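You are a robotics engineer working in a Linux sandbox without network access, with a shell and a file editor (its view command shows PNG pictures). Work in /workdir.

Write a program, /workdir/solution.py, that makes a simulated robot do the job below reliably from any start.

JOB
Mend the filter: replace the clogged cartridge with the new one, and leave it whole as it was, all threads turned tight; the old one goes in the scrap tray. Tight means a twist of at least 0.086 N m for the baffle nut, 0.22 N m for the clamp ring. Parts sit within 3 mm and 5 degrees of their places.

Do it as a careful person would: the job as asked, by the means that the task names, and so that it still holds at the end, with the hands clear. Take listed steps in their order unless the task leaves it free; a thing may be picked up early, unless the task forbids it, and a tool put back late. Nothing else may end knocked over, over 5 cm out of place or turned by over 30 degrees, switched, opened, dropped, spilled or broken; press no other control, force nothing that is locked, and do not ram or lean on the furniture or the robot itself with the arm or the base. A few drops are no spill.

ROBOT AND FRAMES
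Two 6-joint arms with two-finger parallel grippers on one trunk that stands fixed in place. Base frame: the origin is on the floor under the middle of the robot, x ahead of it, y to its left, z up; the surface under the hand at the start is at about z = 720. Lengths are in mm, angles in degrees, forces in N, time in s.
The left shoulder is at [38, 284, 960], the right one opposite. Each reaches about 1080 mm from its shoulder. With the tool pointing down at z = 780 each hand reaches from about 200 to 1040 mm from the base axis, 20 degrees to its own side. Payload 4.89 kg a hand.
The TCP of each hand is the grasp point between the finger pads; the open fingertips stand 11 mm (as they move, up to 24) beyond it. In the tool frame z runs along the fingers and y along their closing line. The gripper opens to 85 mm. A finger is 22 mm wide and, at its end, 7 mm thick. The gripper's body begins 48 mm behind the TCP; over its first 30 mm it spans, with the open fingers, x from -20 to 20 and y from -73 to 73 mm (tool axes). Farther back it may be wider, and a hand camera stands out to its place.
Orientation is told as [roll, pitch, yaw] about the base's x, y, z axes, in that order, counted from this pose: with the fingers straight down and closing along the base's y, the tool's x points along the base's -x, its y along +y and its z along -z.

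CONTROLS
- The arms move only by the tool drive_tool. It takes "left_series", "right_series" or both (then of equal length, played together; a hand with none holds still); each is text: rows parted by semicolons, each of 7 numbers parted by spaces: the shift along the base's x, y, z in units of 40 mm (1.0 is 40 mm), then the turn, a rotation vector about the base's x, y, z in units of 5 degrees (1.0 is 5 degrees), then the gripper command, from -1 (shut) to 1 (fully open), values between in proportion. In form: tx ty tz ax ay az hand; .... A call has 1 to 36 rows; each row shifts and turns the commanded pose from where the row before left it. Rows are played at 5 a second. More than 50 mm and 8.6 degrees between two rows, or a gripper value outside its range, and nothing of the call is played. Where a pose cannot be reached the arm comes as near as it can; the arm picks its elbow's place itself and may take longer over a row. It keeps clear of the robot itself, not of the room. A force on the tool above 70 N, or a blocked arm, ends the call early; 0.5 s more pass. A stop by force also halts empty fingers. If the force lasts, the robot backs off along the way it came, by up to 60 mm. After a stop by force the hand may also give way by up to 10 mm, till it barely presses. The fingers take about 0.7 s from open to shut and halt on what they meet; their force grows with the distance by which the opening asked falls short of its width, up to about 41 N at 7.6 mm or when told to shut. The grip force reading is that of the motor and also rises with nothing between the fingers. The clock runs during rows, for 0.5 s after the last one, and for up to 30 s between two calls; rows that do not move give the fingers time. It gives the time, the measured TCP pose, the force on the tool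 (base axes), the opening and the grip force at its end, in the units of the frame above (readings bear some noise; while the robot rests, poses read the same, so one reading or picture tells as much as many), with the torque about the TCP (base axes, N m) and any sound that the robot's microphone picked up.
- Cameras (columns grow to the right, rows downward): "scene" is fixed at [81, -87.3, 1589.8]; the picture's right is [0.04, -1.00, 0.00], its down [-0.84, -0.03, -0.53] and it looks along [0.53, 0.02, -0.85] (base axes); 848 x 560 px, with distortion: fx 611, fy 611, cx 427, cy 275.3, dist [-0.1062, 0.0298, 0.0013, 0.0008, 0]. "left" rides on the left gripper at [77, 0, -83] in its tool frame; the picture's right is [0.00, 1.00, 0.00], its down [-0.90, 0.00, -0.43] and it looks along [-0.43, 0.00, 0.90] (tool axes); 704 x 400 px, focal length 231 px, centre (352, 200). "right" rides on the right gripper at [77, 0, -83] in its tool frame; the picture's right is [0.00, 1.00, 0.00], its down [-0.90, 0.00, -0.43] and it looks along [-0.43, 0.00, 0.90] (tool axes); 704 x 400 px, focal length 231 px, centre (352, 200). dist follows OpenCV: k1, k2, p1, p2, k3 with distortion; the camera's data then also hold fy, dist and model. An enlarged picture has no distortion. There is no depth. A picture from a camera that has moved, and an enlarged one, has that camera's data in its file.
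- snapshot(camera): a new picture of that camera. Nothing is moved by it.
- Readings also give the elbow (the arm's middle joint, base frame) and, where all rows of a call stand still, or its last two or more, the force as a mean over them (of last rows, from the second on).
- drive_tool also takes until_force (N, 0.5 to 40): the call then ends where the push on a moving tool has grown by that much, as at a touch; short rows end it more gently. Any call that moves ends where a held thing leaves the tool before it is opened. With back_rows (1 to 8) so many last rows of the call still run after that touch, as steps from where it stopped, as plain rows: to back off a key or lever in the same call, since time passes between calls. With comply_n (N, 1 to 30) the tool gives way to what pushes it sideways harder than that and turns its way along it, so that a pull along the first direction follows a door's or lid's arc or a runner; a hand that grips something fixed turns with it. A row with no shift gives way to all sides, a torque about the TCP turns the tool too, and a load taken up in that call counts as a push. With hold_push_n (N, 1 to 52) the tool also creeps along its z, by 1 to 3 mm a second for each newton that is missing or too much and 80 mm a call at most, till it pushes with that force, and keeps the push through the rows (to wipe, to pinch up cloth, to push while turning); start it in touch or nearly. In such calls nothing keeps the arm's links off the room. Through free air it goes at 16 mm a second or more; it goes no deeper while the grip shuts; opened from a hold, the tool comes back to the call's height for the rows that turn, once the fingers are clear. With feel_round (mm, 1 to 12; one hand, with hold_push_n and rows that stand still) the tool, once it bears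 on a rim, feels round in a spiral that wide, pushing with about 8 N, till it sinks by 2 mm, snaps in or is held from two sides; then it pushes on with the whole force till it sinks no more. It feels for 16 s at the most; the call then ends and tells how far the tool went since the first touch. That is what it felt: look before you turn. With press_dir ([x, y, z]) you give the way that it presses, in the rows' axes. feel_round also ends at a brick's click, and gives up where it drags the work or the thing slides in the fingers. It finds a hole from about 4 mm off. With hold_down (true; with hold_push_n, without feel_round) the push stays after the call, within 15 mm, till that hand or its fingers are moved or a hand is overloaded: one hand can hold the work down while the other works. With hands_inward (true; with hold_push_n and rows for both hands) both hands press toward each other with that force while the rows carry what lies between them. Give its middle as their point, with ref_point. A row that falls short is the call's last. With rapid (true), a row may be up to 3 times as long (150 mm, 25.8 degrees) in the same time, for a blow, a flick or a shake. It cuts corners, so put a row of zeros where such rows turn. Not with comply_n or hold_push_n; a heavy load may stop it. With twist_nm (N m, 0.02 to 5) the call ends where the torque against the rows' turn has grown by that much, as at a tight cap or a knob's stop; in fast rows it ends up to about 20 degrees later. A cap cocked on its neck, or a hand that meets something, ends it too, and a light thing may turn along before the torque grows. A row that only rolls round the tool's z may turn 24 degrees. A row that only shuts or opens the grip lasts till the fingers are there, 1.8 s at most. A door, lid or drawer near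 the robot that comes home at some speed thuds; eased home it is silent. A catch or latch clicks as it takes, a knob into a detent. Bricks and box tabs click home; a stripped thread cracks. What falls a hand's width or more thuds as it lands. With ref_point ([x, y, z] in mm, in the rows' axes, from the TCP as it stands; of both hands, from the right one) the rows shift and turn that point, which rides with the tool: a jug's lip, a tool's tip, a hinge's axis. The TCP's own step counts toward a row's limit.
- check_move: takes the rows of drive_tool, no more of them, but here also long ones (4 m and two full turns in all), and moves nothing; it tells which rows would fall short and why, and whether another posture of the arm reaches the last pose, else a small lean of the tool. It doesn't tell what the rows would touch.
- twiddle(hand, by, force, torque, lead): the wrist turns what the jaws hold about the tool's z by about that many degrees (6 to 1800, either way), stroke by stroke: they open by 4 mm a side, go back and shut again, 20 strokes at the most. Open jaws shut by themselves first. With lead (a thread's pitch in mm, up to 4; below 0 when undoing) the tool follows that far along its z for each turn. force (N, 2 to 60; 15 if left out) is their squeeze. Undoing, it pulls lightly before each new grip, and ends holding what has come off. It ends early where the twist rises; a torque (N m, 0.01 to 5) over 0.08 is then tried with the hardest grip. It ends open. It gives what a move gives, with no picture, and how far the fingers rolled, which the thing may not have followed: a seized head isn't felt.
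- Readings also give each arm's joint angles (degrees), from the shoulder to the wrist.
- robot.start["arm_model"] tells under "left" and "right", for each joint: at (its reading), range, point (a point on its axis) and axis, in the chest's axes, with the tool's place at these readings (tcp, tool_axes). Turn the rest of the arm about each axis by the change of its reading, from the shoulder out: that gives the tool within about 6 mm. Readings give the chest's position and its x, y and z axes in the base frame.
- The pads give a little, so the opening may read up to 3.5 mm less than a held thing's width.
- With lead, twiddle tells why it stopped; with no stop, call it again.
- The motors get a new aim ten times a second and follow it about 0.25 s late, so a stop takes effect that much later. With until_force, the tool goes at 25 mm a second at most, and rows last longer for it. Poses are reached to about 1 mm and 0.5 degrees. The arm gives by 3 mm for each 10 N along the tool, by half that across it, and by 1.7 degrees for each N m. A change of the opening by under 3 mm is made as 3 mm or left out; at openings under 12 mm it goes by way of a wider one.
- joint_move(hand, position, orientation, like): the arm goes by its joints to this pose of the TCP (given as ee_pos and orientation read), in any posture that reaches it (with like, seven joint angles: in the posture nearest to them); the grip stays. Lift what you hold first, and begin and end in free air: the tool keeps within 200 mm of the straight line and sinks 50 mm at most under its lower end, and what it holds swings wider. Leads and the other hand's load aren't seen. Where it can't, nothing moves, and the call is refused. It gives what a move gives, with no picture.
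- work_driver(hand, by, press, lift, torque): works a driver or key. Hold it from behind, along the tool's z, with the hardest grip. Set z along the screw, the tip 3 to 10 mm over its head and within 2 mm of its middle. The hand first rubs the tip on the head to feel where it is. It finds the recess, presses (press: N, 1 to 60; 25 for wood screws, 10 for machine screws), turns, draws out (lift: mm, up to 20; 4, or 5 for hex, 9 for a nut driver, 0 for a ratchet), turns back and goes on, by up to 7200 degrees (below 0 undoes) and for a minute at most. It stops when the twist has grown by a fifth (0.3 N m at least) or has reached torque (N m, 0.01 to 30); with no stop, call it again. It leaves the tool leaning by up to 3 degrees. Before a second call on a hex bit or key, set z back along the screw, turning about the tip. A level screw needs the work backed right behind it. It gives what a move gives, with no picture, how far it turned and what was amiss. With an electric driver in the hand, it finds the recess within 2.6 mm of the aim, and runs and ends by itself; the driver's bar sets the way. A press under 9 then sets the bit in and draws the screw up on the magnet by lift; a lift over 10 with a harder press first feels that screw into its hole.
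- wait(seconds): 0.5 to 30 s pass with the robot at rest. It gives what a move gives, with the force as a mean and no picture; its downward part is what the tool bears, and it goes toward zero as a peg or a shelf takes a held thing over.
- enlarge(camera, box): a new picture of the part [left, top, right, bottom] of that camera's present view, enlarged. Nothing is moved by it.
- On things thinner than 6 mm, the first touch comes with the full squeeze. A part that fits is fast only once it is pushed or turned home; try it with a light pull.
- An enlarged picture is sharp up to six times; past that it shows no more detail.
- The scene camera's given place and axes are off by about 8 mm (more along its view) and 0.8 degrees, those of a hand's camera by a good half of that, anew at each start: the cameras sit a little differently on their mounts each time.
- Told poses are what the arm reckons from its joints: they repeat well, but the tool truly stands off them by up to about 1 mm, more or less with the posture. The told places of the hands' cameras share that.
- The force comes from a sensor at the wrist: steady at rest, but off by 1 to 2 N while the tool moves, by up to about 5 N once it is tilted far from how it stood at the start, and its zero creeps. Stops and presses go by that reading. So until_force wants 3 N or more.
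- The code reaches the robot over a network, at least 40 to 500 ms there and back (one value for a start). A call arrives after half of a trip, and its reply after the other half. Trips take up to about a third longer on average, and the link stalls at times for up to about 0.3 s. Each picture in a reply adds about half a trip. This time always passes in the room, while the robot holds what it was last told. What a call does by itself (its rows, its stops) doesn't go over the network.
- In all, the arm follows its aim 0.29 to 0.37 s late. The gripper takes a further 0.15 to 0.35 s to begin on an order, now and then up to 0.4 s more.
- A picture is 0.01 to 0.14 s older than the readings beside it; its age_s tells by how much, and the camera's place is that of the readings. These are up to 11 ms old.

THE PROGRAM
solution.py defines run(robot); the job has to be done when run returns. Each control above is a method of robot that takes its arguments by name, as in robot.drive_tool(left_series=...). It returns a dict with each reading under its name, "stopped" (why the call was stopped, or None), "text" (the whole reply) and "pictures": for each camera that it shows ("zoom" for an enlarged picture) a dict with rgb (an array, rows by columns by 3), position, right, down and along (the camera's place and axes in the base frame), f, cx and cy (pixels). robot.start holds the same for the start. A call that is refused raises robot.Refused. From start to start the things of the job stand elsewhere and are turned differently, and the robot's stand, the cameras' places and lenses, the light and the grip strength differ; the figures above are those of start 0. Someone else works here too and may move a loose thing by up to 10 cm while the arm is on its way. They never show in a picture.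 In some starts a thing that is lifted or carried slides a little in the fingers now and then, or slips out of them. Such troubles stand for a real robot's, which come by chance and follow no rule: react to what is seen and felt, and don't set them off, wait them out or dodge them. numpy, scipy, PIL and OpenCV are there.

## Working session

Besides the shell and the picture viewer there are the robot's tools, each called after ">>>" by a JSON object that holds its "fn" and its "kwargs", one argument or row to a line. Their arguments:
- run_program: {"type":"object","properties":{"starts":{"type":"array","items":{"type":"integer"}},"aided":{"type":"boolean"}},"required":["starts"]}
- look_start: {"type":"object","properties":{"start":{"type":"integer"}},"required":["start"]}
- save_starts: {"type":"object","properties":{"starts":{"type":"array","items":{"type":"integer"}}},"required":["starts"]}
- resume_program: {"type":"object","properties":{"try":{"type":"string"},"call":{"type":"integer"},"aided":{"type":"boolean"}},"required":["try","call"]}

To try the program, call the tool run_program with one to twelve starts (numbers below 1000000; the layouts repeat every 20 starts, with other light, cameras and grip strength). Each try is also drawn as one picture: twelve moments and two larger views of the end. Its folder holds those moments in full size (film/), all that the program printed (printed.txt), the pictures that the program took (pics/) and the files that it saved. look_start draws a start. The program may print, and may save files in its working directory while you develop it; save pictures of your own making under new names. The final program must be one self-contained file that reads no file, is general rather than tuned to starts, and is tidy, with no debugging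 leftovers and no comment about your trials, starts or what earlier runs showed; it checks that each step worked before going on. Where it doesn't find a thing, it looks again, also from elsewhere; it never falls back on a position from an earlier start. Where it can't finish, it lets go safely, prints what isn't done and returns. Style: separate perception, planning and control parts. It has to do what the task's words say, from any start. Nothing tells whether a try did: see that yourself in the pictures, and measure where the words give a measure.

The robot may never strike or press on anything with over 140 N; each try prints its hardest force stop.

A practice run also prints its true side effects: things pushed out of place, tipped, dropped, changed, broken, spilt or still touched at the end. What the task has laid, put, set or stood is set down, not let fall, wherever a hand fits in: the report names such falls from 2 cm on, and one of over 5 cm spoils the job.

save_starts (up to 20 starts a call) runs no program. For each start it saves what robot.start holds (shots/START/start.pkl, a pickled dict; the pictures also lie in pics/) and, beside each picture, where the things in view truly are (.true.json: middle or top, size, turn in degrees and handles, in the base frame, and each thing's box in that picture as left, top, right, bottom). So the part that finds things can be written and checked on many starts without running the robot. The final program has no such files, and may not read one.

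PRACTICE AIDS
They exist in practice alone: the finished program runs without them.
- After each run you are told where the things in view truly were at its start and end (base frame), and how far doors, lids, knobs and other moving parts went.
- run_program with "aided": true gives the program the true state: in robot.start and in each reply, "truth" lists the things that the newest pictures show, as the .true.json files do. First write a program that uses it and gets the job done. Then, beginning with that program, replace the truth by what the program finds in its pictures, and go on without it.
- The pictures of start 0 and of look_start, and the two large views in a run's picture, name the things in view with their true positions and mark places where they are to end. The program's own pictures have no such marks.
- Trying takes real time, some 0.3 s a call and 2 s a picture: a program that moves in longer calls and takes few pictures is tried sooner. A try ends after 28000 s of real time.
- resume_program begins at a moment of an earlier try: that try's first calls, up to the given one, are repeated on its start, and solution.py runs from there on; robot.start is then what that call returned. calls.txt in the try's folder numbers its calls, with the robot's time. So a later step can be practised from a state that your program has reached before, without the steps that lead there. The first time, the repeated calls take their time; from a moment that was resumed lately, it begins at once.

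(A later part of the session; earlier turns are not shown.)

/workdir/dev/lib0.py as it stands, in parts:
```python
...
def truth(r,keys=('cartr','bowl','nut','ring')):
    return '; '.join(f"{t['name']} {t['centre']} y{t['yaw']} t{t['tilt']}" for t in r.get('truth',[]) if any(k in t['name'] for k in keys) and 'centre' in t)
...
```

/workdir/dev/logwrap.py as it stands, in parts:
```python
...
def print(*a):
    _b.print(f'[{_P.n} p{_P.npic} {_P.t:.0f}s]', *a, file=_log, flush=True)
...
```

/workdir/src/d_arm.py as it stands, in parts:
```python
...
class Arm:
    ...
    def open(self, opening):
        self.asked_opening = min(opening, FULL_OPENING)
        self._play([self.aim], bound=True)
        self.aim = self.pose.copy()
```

```bash
cd /workdir && ls -la . src dev && cat src/a_head.py src/d_arm.py
```

```text
.:
total 52
drwxr-xr-x  8 agent agent  4096 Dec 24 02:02 .
drwxr-xr-x 22 root  root   4096 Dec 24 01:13 ..
drwxr-xr-x  2 agent agent  4096 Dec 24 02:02 dev
drwxr-xr-x  2 agent agent  4096 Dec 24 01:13 pics
drwxr-xr-x 39 agent agent  4096 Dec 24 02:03 runs
drwxr-xr-x 22 agent agent  4096 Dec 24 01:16 shots
-rw-r--r--  1 agent agent 12359 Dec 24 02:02 solution.py
drwxr-xr-x  2 agent agent  4096 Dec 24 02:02 src
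drwxr-xr-x  3 agent agent  4096 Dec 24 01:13 start0

dev:
total 7604
drwxr-xr-x 2 agent agent    4096 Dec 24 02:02 .
drwxr-xr-x 8 agent agent    4096 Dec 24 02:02 ..
-rw-r--r-- 1 agent agent    4721 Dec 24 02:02 e.py
-rw-r--r-- 1 agent agent    4721 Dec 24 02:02 e_collect.py
-rw-r--r-- 1 agent agent    4466 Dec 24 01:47 e_full.py
-rw-r--r-- 1 agent agent     770 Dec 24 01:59 ev.py
-rw-r--r-- 1 agent agent     221 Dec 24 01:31 last.sh
-rw-r--r-- 1 agent agent     851 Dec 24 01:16 lay.py
-rw-r--r-- 1 agent agent    3890 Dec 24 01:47 lib0.py
-rw-r--r-- 1 agent agent    2010 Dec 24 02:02 logwrap.py
-rw-r--r-- 1 agent agent  485034 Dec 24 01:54 m.png
-rw-r--r-- 1 agent agent     725 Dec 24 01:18 m.py
-rw-r--r-- 1 agent agent 3700129 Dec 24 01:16 m0.png
-rw-r--r-- 1 agent agent 3533108 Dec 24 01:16 m1.png
-rw-r--r-- 1 agent agent     320 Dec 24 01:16 mont.py

src:
total 16
drwxr-xr-x 2 agent agent 4096 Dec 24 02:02 .
drwxr-xr-x 8 agent agent 4096 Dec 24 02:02 ..
-rw-r--r-- 1 agent agent 1911 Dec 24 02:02 a_head.py
-rw-r--r-- 1 agent agent 3717 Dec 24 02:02 d_arm.py
"""Replace the clogged cartridge of an air filter.

The filter is a stack on one upright axis: cartridge, baffle nut, bowl, guard and
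clamp ring. One arm takes it apart, swaps the cartridge and builds it up again.

Lengths are in mm and angles in degrees. A tool pose is (x, y, z, roll, pitch, yaw).
"""

from dataclasses import dataclass
from functools import cached_property

import cv2
import numpy as np
from scipy import ndimage
from scipy.optimize import least_squares
from scipy.spatial import cKDTree
from scipy.spatial.transform import Rotation

UP = np.array([0.0, 0.0, 1.0])


class Failure(Exception):
    """A step of the job cannot be completed."""


class Mishap(Failure):
    """A step went wrong in a way that another attempt may mend."""


# =============================================================================
# Geometry
# =============================================================================

def unit(vector):
    return vector / (np.linalg.norm(vector, axis=-1, keepdims=True) + 1e-12)


def heading(yaw):
    return np.array([np.cos(np.radians(yaw)), np.sin(np.radians(yaw)), 0.0])


def azimuth(vector):
    return np.degrees(np.arctan2(vector[1], vector[0]))


def wrapped(angle):
    return (angle + 180.0) % 360.0 - 180.0


def level_distance(a, b):
    return np.linalg.norm(np.asarray(a)[..., :2] - np.asarray(b)[..., :2], axis=-1)


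def tool_pose(point, yaw=0.0, pitch=0.0, roll=0.0):
    return np.array([*point, roll, pitch, yaw], float)


def tool_axes(pose):
    """The tool's x, y and z as columns, in the base frame."""
    return Rotation.from_euler("xyz", pose[3:], degrees=True).as_matrix() * [-1, 1, -1]


def shifted(pose, shift):
    return np.concatenate([pose[:3] + shift, pose[3:]])


def at_height(pose, z):
    return shifted(pose, UP * (z - pose[2]))


def backed_off(pose, distance):
    return shifted(pose, -distance * tool_axes(pose)[:, 2])


# =============================================================================
# Control: one arm
# =============================================================================

FULL_OPENING = 85.0


class Arm:
    """Drives one arm to absolute poses and keeps its latest readings."""

    ROWS_PER_SECOND = 5
    ROWS_PER_CALL = 36

    def __init__(self, robot, side):
        self.robot, self.side = robot, side
        self.aim = np.zeros(6)
        self._read(robot.start)
        self.aim = self.pose.copy()
        self.asked_opening = FULL_OPENING

    def _read(self, reply):
        def reading(name):
            return np.array(reply[f"{self.side}_{name}"], float)

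        self.pose = np.concatenate([reading("ee_pos"), reading("orientation")])
        self.pose[5] = self.aim[5] + wrapped(self.pose[5] - self.aim[5])
        self.force, self.torque = reading("force"), reading("wrist_torque")
        self.opening, self.squeeze = float(reading("opening")), float(reading("grasp_force"))

    def _play(self, poses, bound, **options):
        """Play one row for each pose; return why the call stopped early, or None."""
        hand = np.clip(2 * self.asked_opening / FULL_OPENING - 1, -1, 1)
        rows = []
        for before, after in zip([self.aim, *poses], poses):
            turn = Rotation.from_matrix(tool_axes(after) @ tool_axes(before).T)
            row = [*(after - before)[:3] / 40, *turn.as_rotvec(degrees=True) / 5, hand]
            rows.append(" ".join(f"{value:.5f}" for value in row))
        reply = self.robot.drive_tool(**{f"{self.side}_series": "; ".join(rows)}, **options)
        self.aim = (self.aim + poses[-1]) / 2
        self._read(reply)
        if reply["stopped"] or "out of reach" in reply["text"]:
            self.aim = self.pose.copy()
            if "asked" not in reply["text"]:
                raise Mishap(reply["stopped"] or "a pose is out of reach")
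            return reply["stopped"]
        self.aim = poses[-1].copy()
        if not bound:
            error = self.pose - self.aim
            self.aim += error * (0.5 if np.abs(error).max() < 1.5 else 1.0)
        return None

    def move(self, *targets, speed=180.0, turn_speed=40.0, bound=False, **options):
        """Go through the targets. Return True if a force or twist that was asked for
        ended the move; any other stop is a Mishap. `bound` tells that the hand bears
        on something, so that its lag behind the aim is no drift to be corrected."""
        poses, last = [], self.aim
        for target in targets:
            seconds = max(np.linalg.norm((target - last)[:3]) / speed,
                          np.linalg.norm((target - last)[3:]) / turn_speed)
            count = max(1, int(np.ceil(seconds * self.ROWS_PER_SECOND - 1e-6)))
            poses.extend(np.linspace(last, target, count + 1)[1:])
            last = target
        for first in range(0, len(poses), self.ROWS_PER_CALL):
            if self._play(poses[first:first + self.ROWS_PER_CALL], bound, **options):
                return True
        return False

    def settle(self, target):
        """Go to the target in free air and take out what error is left."""
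        for _ in range(3):
            self.move(target)
            if np.abs(self.pose - target).max() < 0.55:
                break

    def rest(self, seconds=0.6):
        self._play([self.aim] * int(np.ceil(seconds * self.ROWS_PER_SECOND)), bound=True)

    def close(self, opening=0.0):
        self.asked_opening = opening
        self._play([self.aim], bound=True)

    def open(self, opening):
        self.asked_opening = min(opening, FULL_OPENING)
        self._play([self.aim], bound=True)
        self.aim = self.pose.copy()
```

```bash
cd /workdir && cat dev/logwrap.py dev/e_collect.py dev/m.py dev/mont.py; ls runs
```

```text
# ---- dev logging wrapper ----
import builtins as _b, json as _json, time as _time
np.set_printoptions(suppress=True, precision=2, linewidth=200)
_log = open('log.txt', 'w'); _calls = open('trace.txt', 'w'); _tr = open('truth.jsonl', 'w')
class _Proxy:
    def __init__(s, robot):
        s._r = robot; s.start = robot.start; s.Refused = robot.Refused; s.n = 0; s.t = 0; s.truth = {}; s.npic = 0; s.tag = ''
        s._take(robot.start)
    def _take(s, r):
        for t in r.get('truth', []):
            if 'centre' in t: s.truth[t['name']] = t
    def __getattr__(s, name):
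        def call(**kw):
            r = getattr(s._r, name)(**kw); s.n += 1; s.t = r.get('time_s', s.t); s._take(r)
            side = 'left' if 'left_series' in kw or kw.get('hand') == 'left' else 'right'
            opts = {k: (v.count(';') + 1 if k.endswith('series') else v) for k, v in kw.items()}
            extra = [l for l in r['text'].split('\n') if not l.startswith(('left_', 'right_', 'chest', 'time_s', 'left joints', 'right joints'))]
            rd = [r.get(f'{side}_{k}') for k in ('ee_pos', 'orientation', 'force', 'wrist_torque', 'opening', 'grasp_force')] if 'time_s' in r else ''
            mine = {t['name']: t for t in r.get('truth', []) if 'centre' in t and any(k in t['name'] for k in ('cartr', 'bowl', 'nut', 'clamp ring'))}
            tr = ' | '.join(f"{n.split()[0]} {t['centre']} y{t['yaw']} t{t['tilt']}" for n, t in mine.items()).replace('.0', '')
            _b.print(s.n, s.t, name, opts, rd, extra, tr, file=_calls, flush=True)
            if r.get('pictures'):
                s.npic += 1; _b.print(_json.dumps(dict(pic=s.npic, call=s.n, tag=s.tag, truth=mine)), file=_tr, flush=True)
            return r
        return call
_P = None
def print(*a):
    _b.print(f'[{_P.n} p{_P.npic} {_P.t:.0f}s]', *a, file=_log, flush=True)
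_run = run
def run(robot):
    global _P
    _P = _Proxy(robot); t = _time.process_time()
    try: _run(_P)
    finally: print('cpu', round(_time.process_time() - t))
def run(robot):
    tr=robot.truth; c=np.array([*tr['bowl guard']['centre'][:2],720.])
    rng=np.random.default_rng(int(robot.start['left_ee_pos'][0]*10))
    side='left' if rng.random()<.4 else 'right'; sg=1 if side=='right' else -1
    A=Arm(robot,side);O=Arm(robot,'left' if side=='right' else 'right');print(side)
    O.move(tool_pose([430,560*sg,1180]))
    def shot(tag,P=None,k=3):
        robot.tag=tag
        if P is None: return robot.snapshot(camera=side)
        R=tool_axes(A.pose);d=R.T@(np.array(P)-A.pose[:3])-[77,0,-83];z=d@[-.4305,0,.9026]
        u,v=352+230.7*d[1]/z,200+230.7*(d@[-.9026,0,-.4305])/z;w,h=352/k,200/k
        u=np.clip(u,w,704-w);v=np.clip(v,h,400-h)
        return robot.enlarge(camera=side,box=[int(u-w),int(v-h),int(u+w),int(v+h)])
    for dx in (-140,60):
        A.move(tool_pose(c+[dx,0,400]));robot.tag='over';robot.enlarge(camera=side,box=[132,0,572,250])
    top=c+[0,0,118];m=25*sg
    A.move(tool_pose(c+[0,0,320]));shot('cal',top,5)
    for yaw,z,off in ((m-110,165,0),(m,165,0),(m+110,165,0),(m,200,70),(m,200,-70)):
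        A.move(tool_pose(c+[0,0,z]+off*heading(yaw+90),yaw));shot('cal',top-[0,0,20],3.5)
    def rp(yaw,z=61): return tool_pose(c+[0,0,z]-4*heading(yaw),yaw,-45)
    def arc(a,b,z0,z1,st): 
        n=int(np.ceil(abs(a-b)/st));return [rp(y,z) for y,z in np.linspace([a,z0],[b,z1],n+1)[1:]]
    A.move(backed_off(rp(0,120),60));shot('cal',top-[0,0,30],2.5)
    A.move(backed_off(rp(-60,120),60));shot('cal',top-[0,0,30],2.5)
    A.asked_opening=72;A.move(backed_off(rp(-60),50));A.move(rp(-60),speed=40)
    z=61
    for k in range(14):
        A.close();z0=A.pose[2];A.move(*arc(-60,60,z,z+.5,8),rp(60,z+4),bound=True);rise=A.pose[2]-z0;print('ring',k,round(rise,1),A.force,tr['clamp ring']['centre'])
        if k==0: shot('ring',c+[0,0,50],3)
        if rise>2.6: break
        z+=.5;A.open(72);A.move(*arc(60,-60,z,z,15),turn_speed=80,rapid=True)
    A.move(rp(60,z),speed=10,until_force=4);A.open(78);A.move(backed_off(rp(60,z),50));A.move(tool_pose(c+[-20,-20,180]));A.move(tool_pose(c+[0,0,165]))
    base=tr['bowl guard']['yaw']-90
    def drop(name,az,lift):
        A.move(shifted(A.aim,UP*lift),speed=60);shot('held '+name,A.pose[:3]-[0,0,15],2.5)
        d=rng.uniform(70,120);A.move(shifted(A.aim,d*heading(base+az)))
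        t=A.aim.copy();t[3:5]+=rng.uniform(-8,8,2);A.move(t);A.open(A.opening+5);A.rest(1);A.open(75)
        A.move(tool_pose([*A.aim[:2],960]));shot('dropped '+name);print(name,tr[name]);A.move(tool_pose(c+[0,0,165]));shot('stack',c+[0,0,80],3)
    A.move(tool_pose(c+[0,0,102]),speed=60);A.close();shot('nipple0',top,4);assert not A.move(shifted(A.aim,UP*12),until_force=12)
    for k in range(20):
        shot('nipple',top+[0,0,12],4);print('bowl',tr['filter bowl']['centre'])
        if tr['filter bowl']['centre'][2]<807: break
        A.rest(2)
    drop('bowl guard',-40,85);print(tr['clamp ring'])
    A.move(tool_pose(c+[0,0,98]),speed=60);A.close();drop('filter bowl',45,66)
    A.asked_opening=34;A.move(tool_pose(c+[0,0,140],m-150));A.settle(tool_pose(c+[0,0,112],m-150));z=112
    for k in range(10):
        A.close();z0=A.pose[2];A.move(tool_pose(c+[0,0,z+.83],m+150),tool_pose(c+[0,0,z+3.8],m+150),turn_speed=100,bound=True,rapid=True);rise=A.pose[2]-z0;print('nut',k,round(rise,1),A.force,A.pose)
        if rise>2.8: break
        z+=.83;A.open(34);A.move(tool_pose(c+[0,0,z],m-150),turn_speed=115,rapid=True)
    A.move(shifted(A.aim,UP*10),speed=30);A.move(tool_pose(A.aim[:3]),turn_speed=100,rapid=True);drop('baffle nut',0,5)
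    A.move(tool_pose(c+[0,0,83]),speed=60);A.close();drop('clogged cartridge',-100,48)
    A.move(tool_pose(c+[0,0,300]));shot('search');n=tr['new cartridge']
    if n['tilt']<5:
        p=np.array([*n['centre'][:2],720]);A.asked_opening=50;A.move(tool_pose(p+[0,0,170]));shot('new',p+[0,0,16],3);A.move(tool_pose(p+[0,0,62]));A.rest(3);shot('new',p+[0,0,16],3)
        if level_distance(tr['new cartridge']['centre'],p)<3:
            A.move(tool_pose(p+[0,0,32]),until_force=5);A.close();A.move(tool_pose(p+[0,0,140]));A.move(tool_pose(c+[0,0,140]));drop('new cartridge',110,0)
    for dx in (-120,40):
        A.move(tool_pose(c+[dx,0,240]));robot.tag='search';robot.enlarge(camera=side,box=[132,0,572,250])
    for name in ('bowl guard','clamp ring','filter bowl','baffle nut','clogged cartridge','new cartridge'):
        p=np.array(tr[name]['centre']);print(name,p-c,tr[name]['tilt'])
        if p[2]<700 or level_distance(p,c)>260 or (name=='clamp ring' and level_distance(p,tr['bowl guard']['centre'])<40): continue
        for yaw in (m-50,m+50):
            try: A.move(tool_pose([*p[:2],880],yaw));shot('close '+name,p,3)
            except Mishap as e: print(e)
import sys,glob,os
sys.path.insert(0,'/workdir/dev')
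from mont import *
# usage: m.py run pattern cols scale
run=sys.argv[1]
run=sorted(glob.glob('/workdir/runs/*'))[-1] if run=='-' else glob.glob(f'/workdir/runs/{run}*')[0]
f=[]
for p in sys.argv[2].split(','): f+=sorted(x for x in glob.glob(f'{run}/pics/{p}*.png')+glob.glob(f'{run}/{p}*.png')+glob.glob(f'{run}/{p}*.jpg') if not os.path.basename(x).startswith(('000','film')) or p.startswith('000'))
sc=float(sys.argv[4]) if len(sys.argv)>4 else 1
ims=[]
for x in f:
    i=cv2.resize(cv2.imread(x),None,fx=sc,fy=sc,interpolation=cv2.INTER_AREA);cv2.putText(i,os.path.basename(x)[:-4],(5,15),0,.5,(0,255,0),1);ims.append(i)
mont(ims,int(sys.argv[3]),'/workdir/dev/m.png')
import cv2,numpy as np,sys
def mont(ims,cols,out):
    h=max(i.shape[0] for i in ims);w=max(i.shape[1] for i in ims)
    rows=(len(ims)+cols-1)//cols
    M=np.zeros((rows*h,cols*w,3),np.uint8)
    for k,i in enumerate(ims):
        M[k//cols*h:k//cols*h+i.shape[0],k%cols*w:k%cols*w+i.shape[1]]=i
    cv2.imwrite(out,M)
002_start10
003_start10
004_start10
005_start10
006_start10
007_start10
008_start10
009_start10
010_start10
010_start6
011_start10
012_start0
013_start10
014_start10
015_start10
016_start0
016_start1
016_start11
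016_start12
016_start2
016_start3
016_start4
016_start5
016_start6
016_start7
016_start8
016_start9
017_start20
017_start22
017_start24
017_start26
017_start29
017_start31
017_start33
017_start34
017_start36
017_start39
```

```bash
cd /workdir && cat runs/017_start20/log.txt | cut -c1-220; ls runs/017_start20/pics | grep png | tr '\n' ' '; python3 - <<'E'
import json
for l in open('/workdir/runs/017_start20/truth.jsonl'):
    d=json.loads(l);print(d['pic'],d['call'],d['tag'],list(d['truth']))
E
cat runs/017_start20/pics/$(ls runs/017_start20/pics | grep json | sed -n 8p); python3 dev/m.py 017_start20 '0' 4 0.7
```

```text
[0 p0 0s] left
[25 p10 42s] ring 0 -0.3 [ 1.3 -1.1 -7.5] [583.0, -89.0, 766.0]
[30 p11 52s] ring 1 -2.7 [-1.1  3.1  0.5] [583.0, -89.0, 767.0]
[34 p11 62s] ring 2 -0.2 [ 1.8 -0.5 -6.9] [583.0, -89.0, 767.0]
[38 p11 73s] ring 3 -0.9 [1.4 4.4 1.6] [583.0, -89.0, 768.0]
[42 p11 83s] ring 4 -0.5 [-1.   2.5 -4.4] [583.0, -89.0, 768.0]
[46 p11 93s] ring 5 -0.1 [-0.4  2.7  1.6] [583.0, -89.0, 769.0]
[50 p11 104s] ring 6 0.6 [ 0.9  2.5 -3.2] [583.0, -89.0, 769.0]
[54 p11 114s] ring 7 0.1 [-1.3  2.8  1.4] [583.0, -89.0, 770.0]
[58 p11 124s] ring 8 0.5 [-0.9  2.7 -4.1] [583.0, -89.0, 770.0]
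[62 p11 134s] ring 9 -0.5 [-0.9  3.6  4.4] [583.0, -89.0, 770.0]
[66 p11 145s] ring 10 2.9 [-1.4 -0.3  0.2] [583.0, -90.0, 773.0]
[76 p13 158s] bowl [584.0, -88.0, 816.0]
[78 p14 161s] bowl [584.0, -88.0, 816.0]
[80 p15 164s] bowl [584.0, -88.0, 816.0]
[82 p16 167s] bowl [583.0, -89.0, 804.0]
[91 p18 178s] bowl guard {'name': 'bowl guard', 'centre': [555.0, 11.0, 755.0], 'size': [49.0, 49.0, 71.0], 'yaw': -129.0, 'tilt': 0, 'foot_top_z': [720.0, 791.0]}
[93 p19 180s] {'name': 'clamp ring', 'centre': [554.0, 10.0, 728.0], 'size': [59.0, 59.0, 16.0], 'yaw': 96.0, 'tilt': 0, 'foot_top_z': [720.0, 736.0]}
[104 p21 196s] filter bowl {'name': 'filter bowl', 'centre': [496.0, 8.0, 741.0], 'size': [49.0, 49.0, 81.0], 'yaw': 154.0, 'tilt': 95, 'foot_top_z': [706.0, 777.0]}
[110 p22 210s] nut 0 0.8 [ 1.2 -1.2 -5.6] [583.5 -88.4 833.4   0.1   0.  125.1]
[114 p22 221s] nut 1 0.9 [ 1.   0.4 -1.5] [583.6 -88.5 836.1   0.    0.  125.2]
[118 p22 232s] nut 2 0.9 [ 0.5 -1.3 -4.9] [583.3 -88.4 834.7   0.    0.2 125. ]
[122 p22 242s] nut 3 0.9 [ 1.9  2.9 -1.3] [583.4 -88.6 838.   -0.2   0.1 125.4]
[126 p22 253s] nut 4 0.9 [-0.2  2.5 -9.3] [583.4 -87.9 836.4   0.   -0.2 125.6]
[130 p22 264s] nut 5 0.8 [-0.7  0.4  2.7] [583.5 -88.5 841.1  -0.1  -0.1 124.7]
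[134 p22 274s] nut 6 0.7 [ 0.6 -1.2 -4.6] [583.6 -88.5 838.3   0.1   0.2 125. ]
[138 p22 285s] nut 7 1.4 [-0.1  0.1  0.2] [583.3 -88.2 841.8  -0.1   0.1 124.8]
[142 p22 296s] nut 8 3.0 [ 0.  -0.2  0.1] [582.4 -90.4 842.3  -0.1   0.  124.9]
[153 p24 309s] baffle nut {'name': 'baffle nut', 'centre': [549.0, -54.0, 731.0], 'size': [29.0, 29.0, 17.0], 'yaw': -95.0, 'tilt': 11, 'foot_top_z': [719.0, 743.0]}
[166 p27 326s] clogged cartridge {'name': 'clogged cartridge', 'centre': [628.0, -4.0, 732.0], 'size': [24.0, 24.0, 32.0], 'yaw': -154.0, 'tilt': 90, 'foot_top_z': [715.0, 749.0]}
[188 p33 354s] new cartridge {'name': 'new cartridge', 'centre': [500.0, -173.0, 732.0], 'size': [24.0, 24.0, 32.0], 'yaw': -96.0, 'tilt': 90, 'foot_top_z': [716.0, 748.0]}
[194 p36 359s] bowl guard [-28. 100.  35.] 0
[198 p38 366s] clamp ring [-29.  99.   8.] 0
[198 p38 366s] filter bowl [-78.  95.  21.] 95
[202 p40 373s] baffle nut [-34.  35.  11.] 11
[206 p42 380s] clogged cartridge [45. 85. 12.] 90
[210 p44 388s] new cartridge [-83. -84.  12.] 90
[214 p46 395s] cpu 1
000_left.png 000_right.png 000_scene.png 004_zoom.png 006_zoom.png 008_zoom.png 011_zoom.png 013_zoom.png 016_zoom.png 018_zoom.png 021_zoom.png 023_zoom.png 025_zoom.png 032_zoom.png 096_zoom.png 098_zoom.png 101_zoom.png 103_zoom.png 105_zoom.png 108_zoom.png 115_left.png 118_zoom.png 122_zoom.png 130_left.png 132_zoom.png 179_zoom.png 187_left.png 189_zoom.png 193_zoom.png 201_left.png 203_zoom.png 205_left.png 207_zoom.png 210_zoom.png 217_zoom.png 224_left.png 226_zoom.png 228_zoom.png 231_zoom.png 233_zoom.png 235_zoom.png 237_zoom.png 239_zoom.png 241_zoom.png 244_zoom.png 246_zoom.png 248_zoom.png 250_zoom.png 252_zoom.png 1 3 over ['new cartridge', 'filter bowl', 'bowl guard', 'clamp ring', 'clogged cartridge']
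2 5 over ['new cartridge', 'filter bowl', 'bowl guard', 'baffle nut', 'clamp ring', 'clogged cartridge']
3 7 cal ['new cartridge', 'filter bowl', 'bowl guard', 'baffle nut', 'clamp ring', 'clogged cartridge']
4 9 cal ['new cartridge', 'filter bowl', 'bowl guard', 'baffle nut', 'clamp ring', 'clogged cartridge']
5 11 cal ['new cartridge', 'filter bowl', 'bowl guard', 'baffle nut', 'clamp ring', 'clogged cartridge']
6 13 cal ['new cartridge', 'filter bowl', 'bowl guard', 'baffle nut', 'clamp ring', 'clogged cartridge']
7 15 cal ['new cartridge', 'filter bowl', 'bowl guard', 'baffle nut', 'clamp ring', 'clogged cartridge']
8 17 cal ['new cartridge', 'filter bowl', 'bowl guard', 'baffle nut', 'clamp ring', 'clogged cartridge']
9 19 cal ['new cartridge', 'filter bowl', 'bowl guard', 'baffle nut', 'clamp ring', 'clogged cartridge']
10 21 cal ['new cartridge', 'filter bowl', 'bowl guard', 'baffle nut', 'clamp ring', 'clogged cartridge']
11 26 ring ['new cartridge', 'filter bowl', 'bowl guard', 'clamp ring', 'clogged cartridge']
12 74 nipple0 ['new cartridge', 'filter bowl', 'bowl guard', 'clamp ring', 'clogged cartridge']
13 76 nipple ['new cartridge', 'filter bowl', 'bowl guard', 'clamp ring', 'clogged cartridge']
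14 78 nipple ['new cartridge', 'filter bowl', 'bowl guard', 'clamp ring', 'clogged cartridge']
15 80 nipple ['new cartridge', 'filter bowl', 'bowl guard', 'clamp ring', 'clogged cartridge']
16 82 nipple ['new cartridge', 'filter bowl', 'bowl guard', 'clamp ring', 'clogged cartridge']
17 84 held bowl guard ['new cartridge', 'filter bowl', 'bowl guard', 'clamp ring', 'clogged cartridge']
18 91 dropped bowl guard ['new cartridge', 'filter bowl', 'bowl guard', 'baffle nut', 'clamp ring', 'clogged cartridge']
19 93 stack ['new cartridge', 'filter bowl', 'bowl guard', 'baffle nut', 'clamp ring', 'clogged cartridge']
20 97 held filter bowl ['new cartridge', 'filter bowl', 'bowl guard', 'baffle nut', 'clamp ring', 'clogged cartridge']
21 104 dropped filter bowl ['new cartridge', 'filter bowl', 'bowl guard', 'baffle nut', 'clamp ring', 'clogged cartridge']
22 106 stack ['new cartridge', 'filter bowl', 'bowl guard', 'baffle nut', 'clamp ring', 'clogged cartridge']
23 146 held baffle nut ['new cartridge', 'filter bowl', 'bowl guard', 'baffle nut', 'clamp ring', 'clogged cartridge']
24 153 dropped baffle nut ['new cartridge', 'filter bowl', 'bowl guard', 'baffle nut', 'clamp ring', 'clogged cartridge']
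25 155 stack ['new cartridge', 'filter bowl', 'bowl guard', 'baffle nut', 'clamp ring', 'clogged cartridge']
26 159 held clogged cartridge ['new cartridge', 'filter bowl', 'bowl guard', 'baffle nut', 'clamp ring', 'clogged cartridge']
27 166 dropped clogged cartridge ['new cartridge', 'filter bowl', 'bowl guard', 'baffle nut', 'clamp ring', 'clogged cartridge']
28 168 stack ['new cartridge', 'filter bowl', 'bowl guard', 'baffle nut', 'clamp ring', 'clogged cartridge']
29 170 search ['new cartridge', 'filter bowl', 'bowl guard', 'baffle nut', 'clamp ring', 'clogged cartridge']
30 172 new ['new cartridge', 'filter bowl', 'bowl guard', 'baffle nut', 'clamp ring', 'clogged cartridge']
31 175 new ['new cartridge', 'filter bowl', 'bowl guard', 'baffle nut', 'clamp ring', 'clogged cartridge']
32 181 held new cartridge ['new cartridge', 'filter bowl', 'bowl guard', 'baffle nut', 'clamp ring', 'clogged cartridge']
33 188 dropped new cartridge ['new cartridge', 'filter bowl', 'bowl guard', 'baffle nut', 'clamp ring', 'clogged cartridge']
34 190 stack ['new cartridge', 'filter bowl', 'bowl guard', 'baffle nut', 'clamp ring', 'clogged cartridge']
35 192 search ['new cartridge', 'filter bowl', 'bowl guard', 'baffle nut', 'clamp ring', 'clogged cartridge']
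36 194 search ['new cartridge', 'filter bowl', 'bowl guard', 'baffle nut', 'clamp ring', 'clogged cartridge']
37 196 close bowl guard ['new cartridge', 'filter bowl', 'bowl guard', 'baffle nut', 'clamp ring', 'clogged cartridge']
38 198 close bowl guard ['new cartridge', 'filter bowl', 'bowl guard', 'baffle nut', 'clamp ring', 'clogged cartridge']
39 200 close filter bowl ['new cartridge', 'filter bowl', 'bowl guard', 'baffle nut', 'clamp ring', 'clogged cartridge']
40 202 close filter bowl ['new cartridge', 'filter bowl', 'bowl guard', 'baffle nut', 'clamp ring', 'clogged cartridge']
41 204 close baffle nut ['new cartridge', 'filter bowl', 'bowl guard', 'baffle nut', 'clamp ring', 'clogged cartridge']
42 206 close baffle nut ['new cartridge', 'filter bowl', 'bowl guard', 'baffle nut', 'clamp ring', 'clogged cartridge']
43 208 close clogged cartridge ['new cartridge', 'filter bowl', 'bowl guard', 'baffle nut', 'clamp ring', 'clogged cartridge']
44 210 close clogged cartridge ['new cartridge', 'filter bowl', 'bowl guard', 'baffle nut', 'clamp ring', 'clogged cartridge']
45 212 close new cartridge ['new cartridge', 'filter bowl', 'bowl guard', 'baffle nut', 'clamp ring', 'clogged cartridge']
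46 214 close new cartridge ['new cartridge', 'filter bowl', 'bowl guard', 'baffle nut', 'clamp ring', 'clogged cartridge']
{"position": [512.8, -56.1, 968.6], "right": [0.4206, 0.9073, -0.0017], "down": [0.8204, -0.3795, 0.4279], "along": [0.3876, -0.1813, -0.9039], "f": 807.9, "cx": 353.8, "cy": 175.5, "age_s": 0.025}
```

View /workdir/dev/m.png

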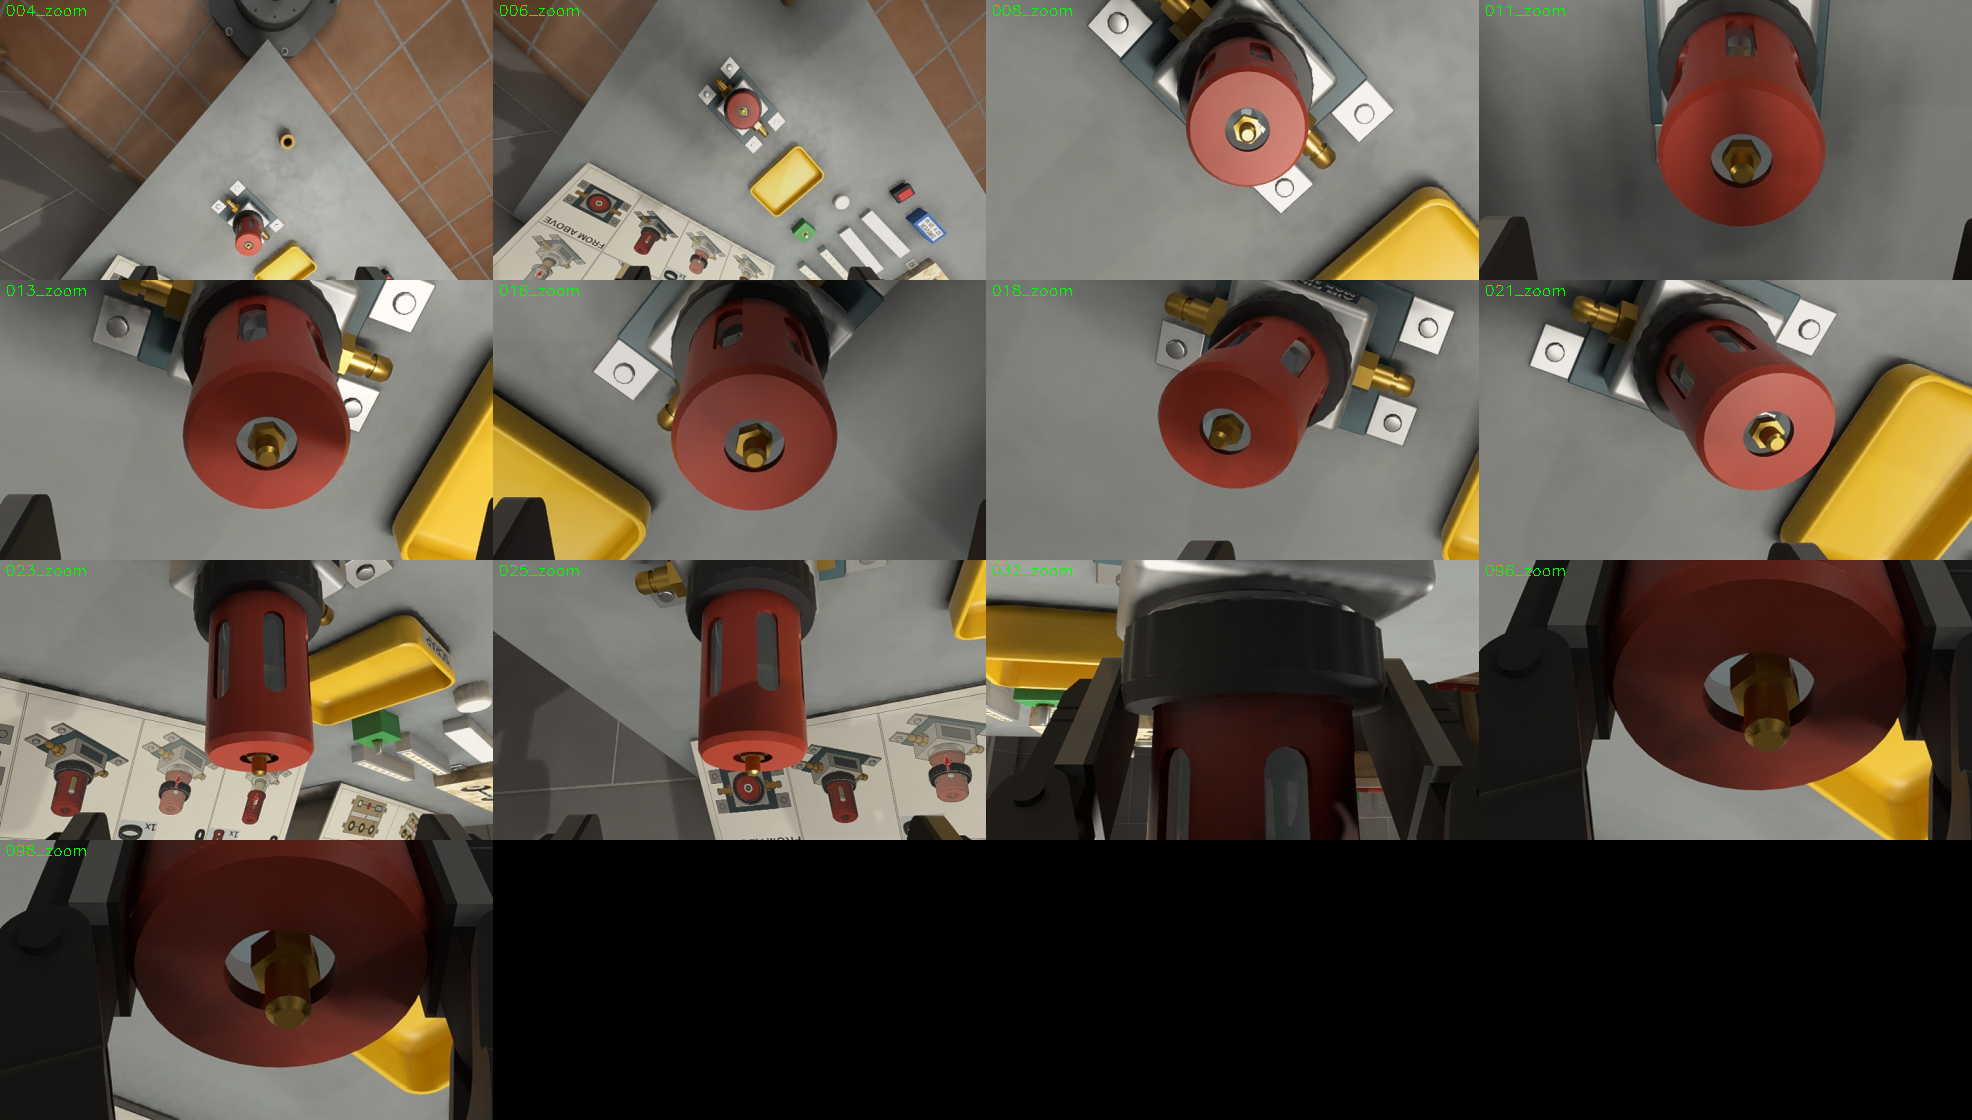

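```bash
cd /workdir && python3 dev/m.py 017_start20 '1,2' 6 0.47
```

```text
(no output)
```

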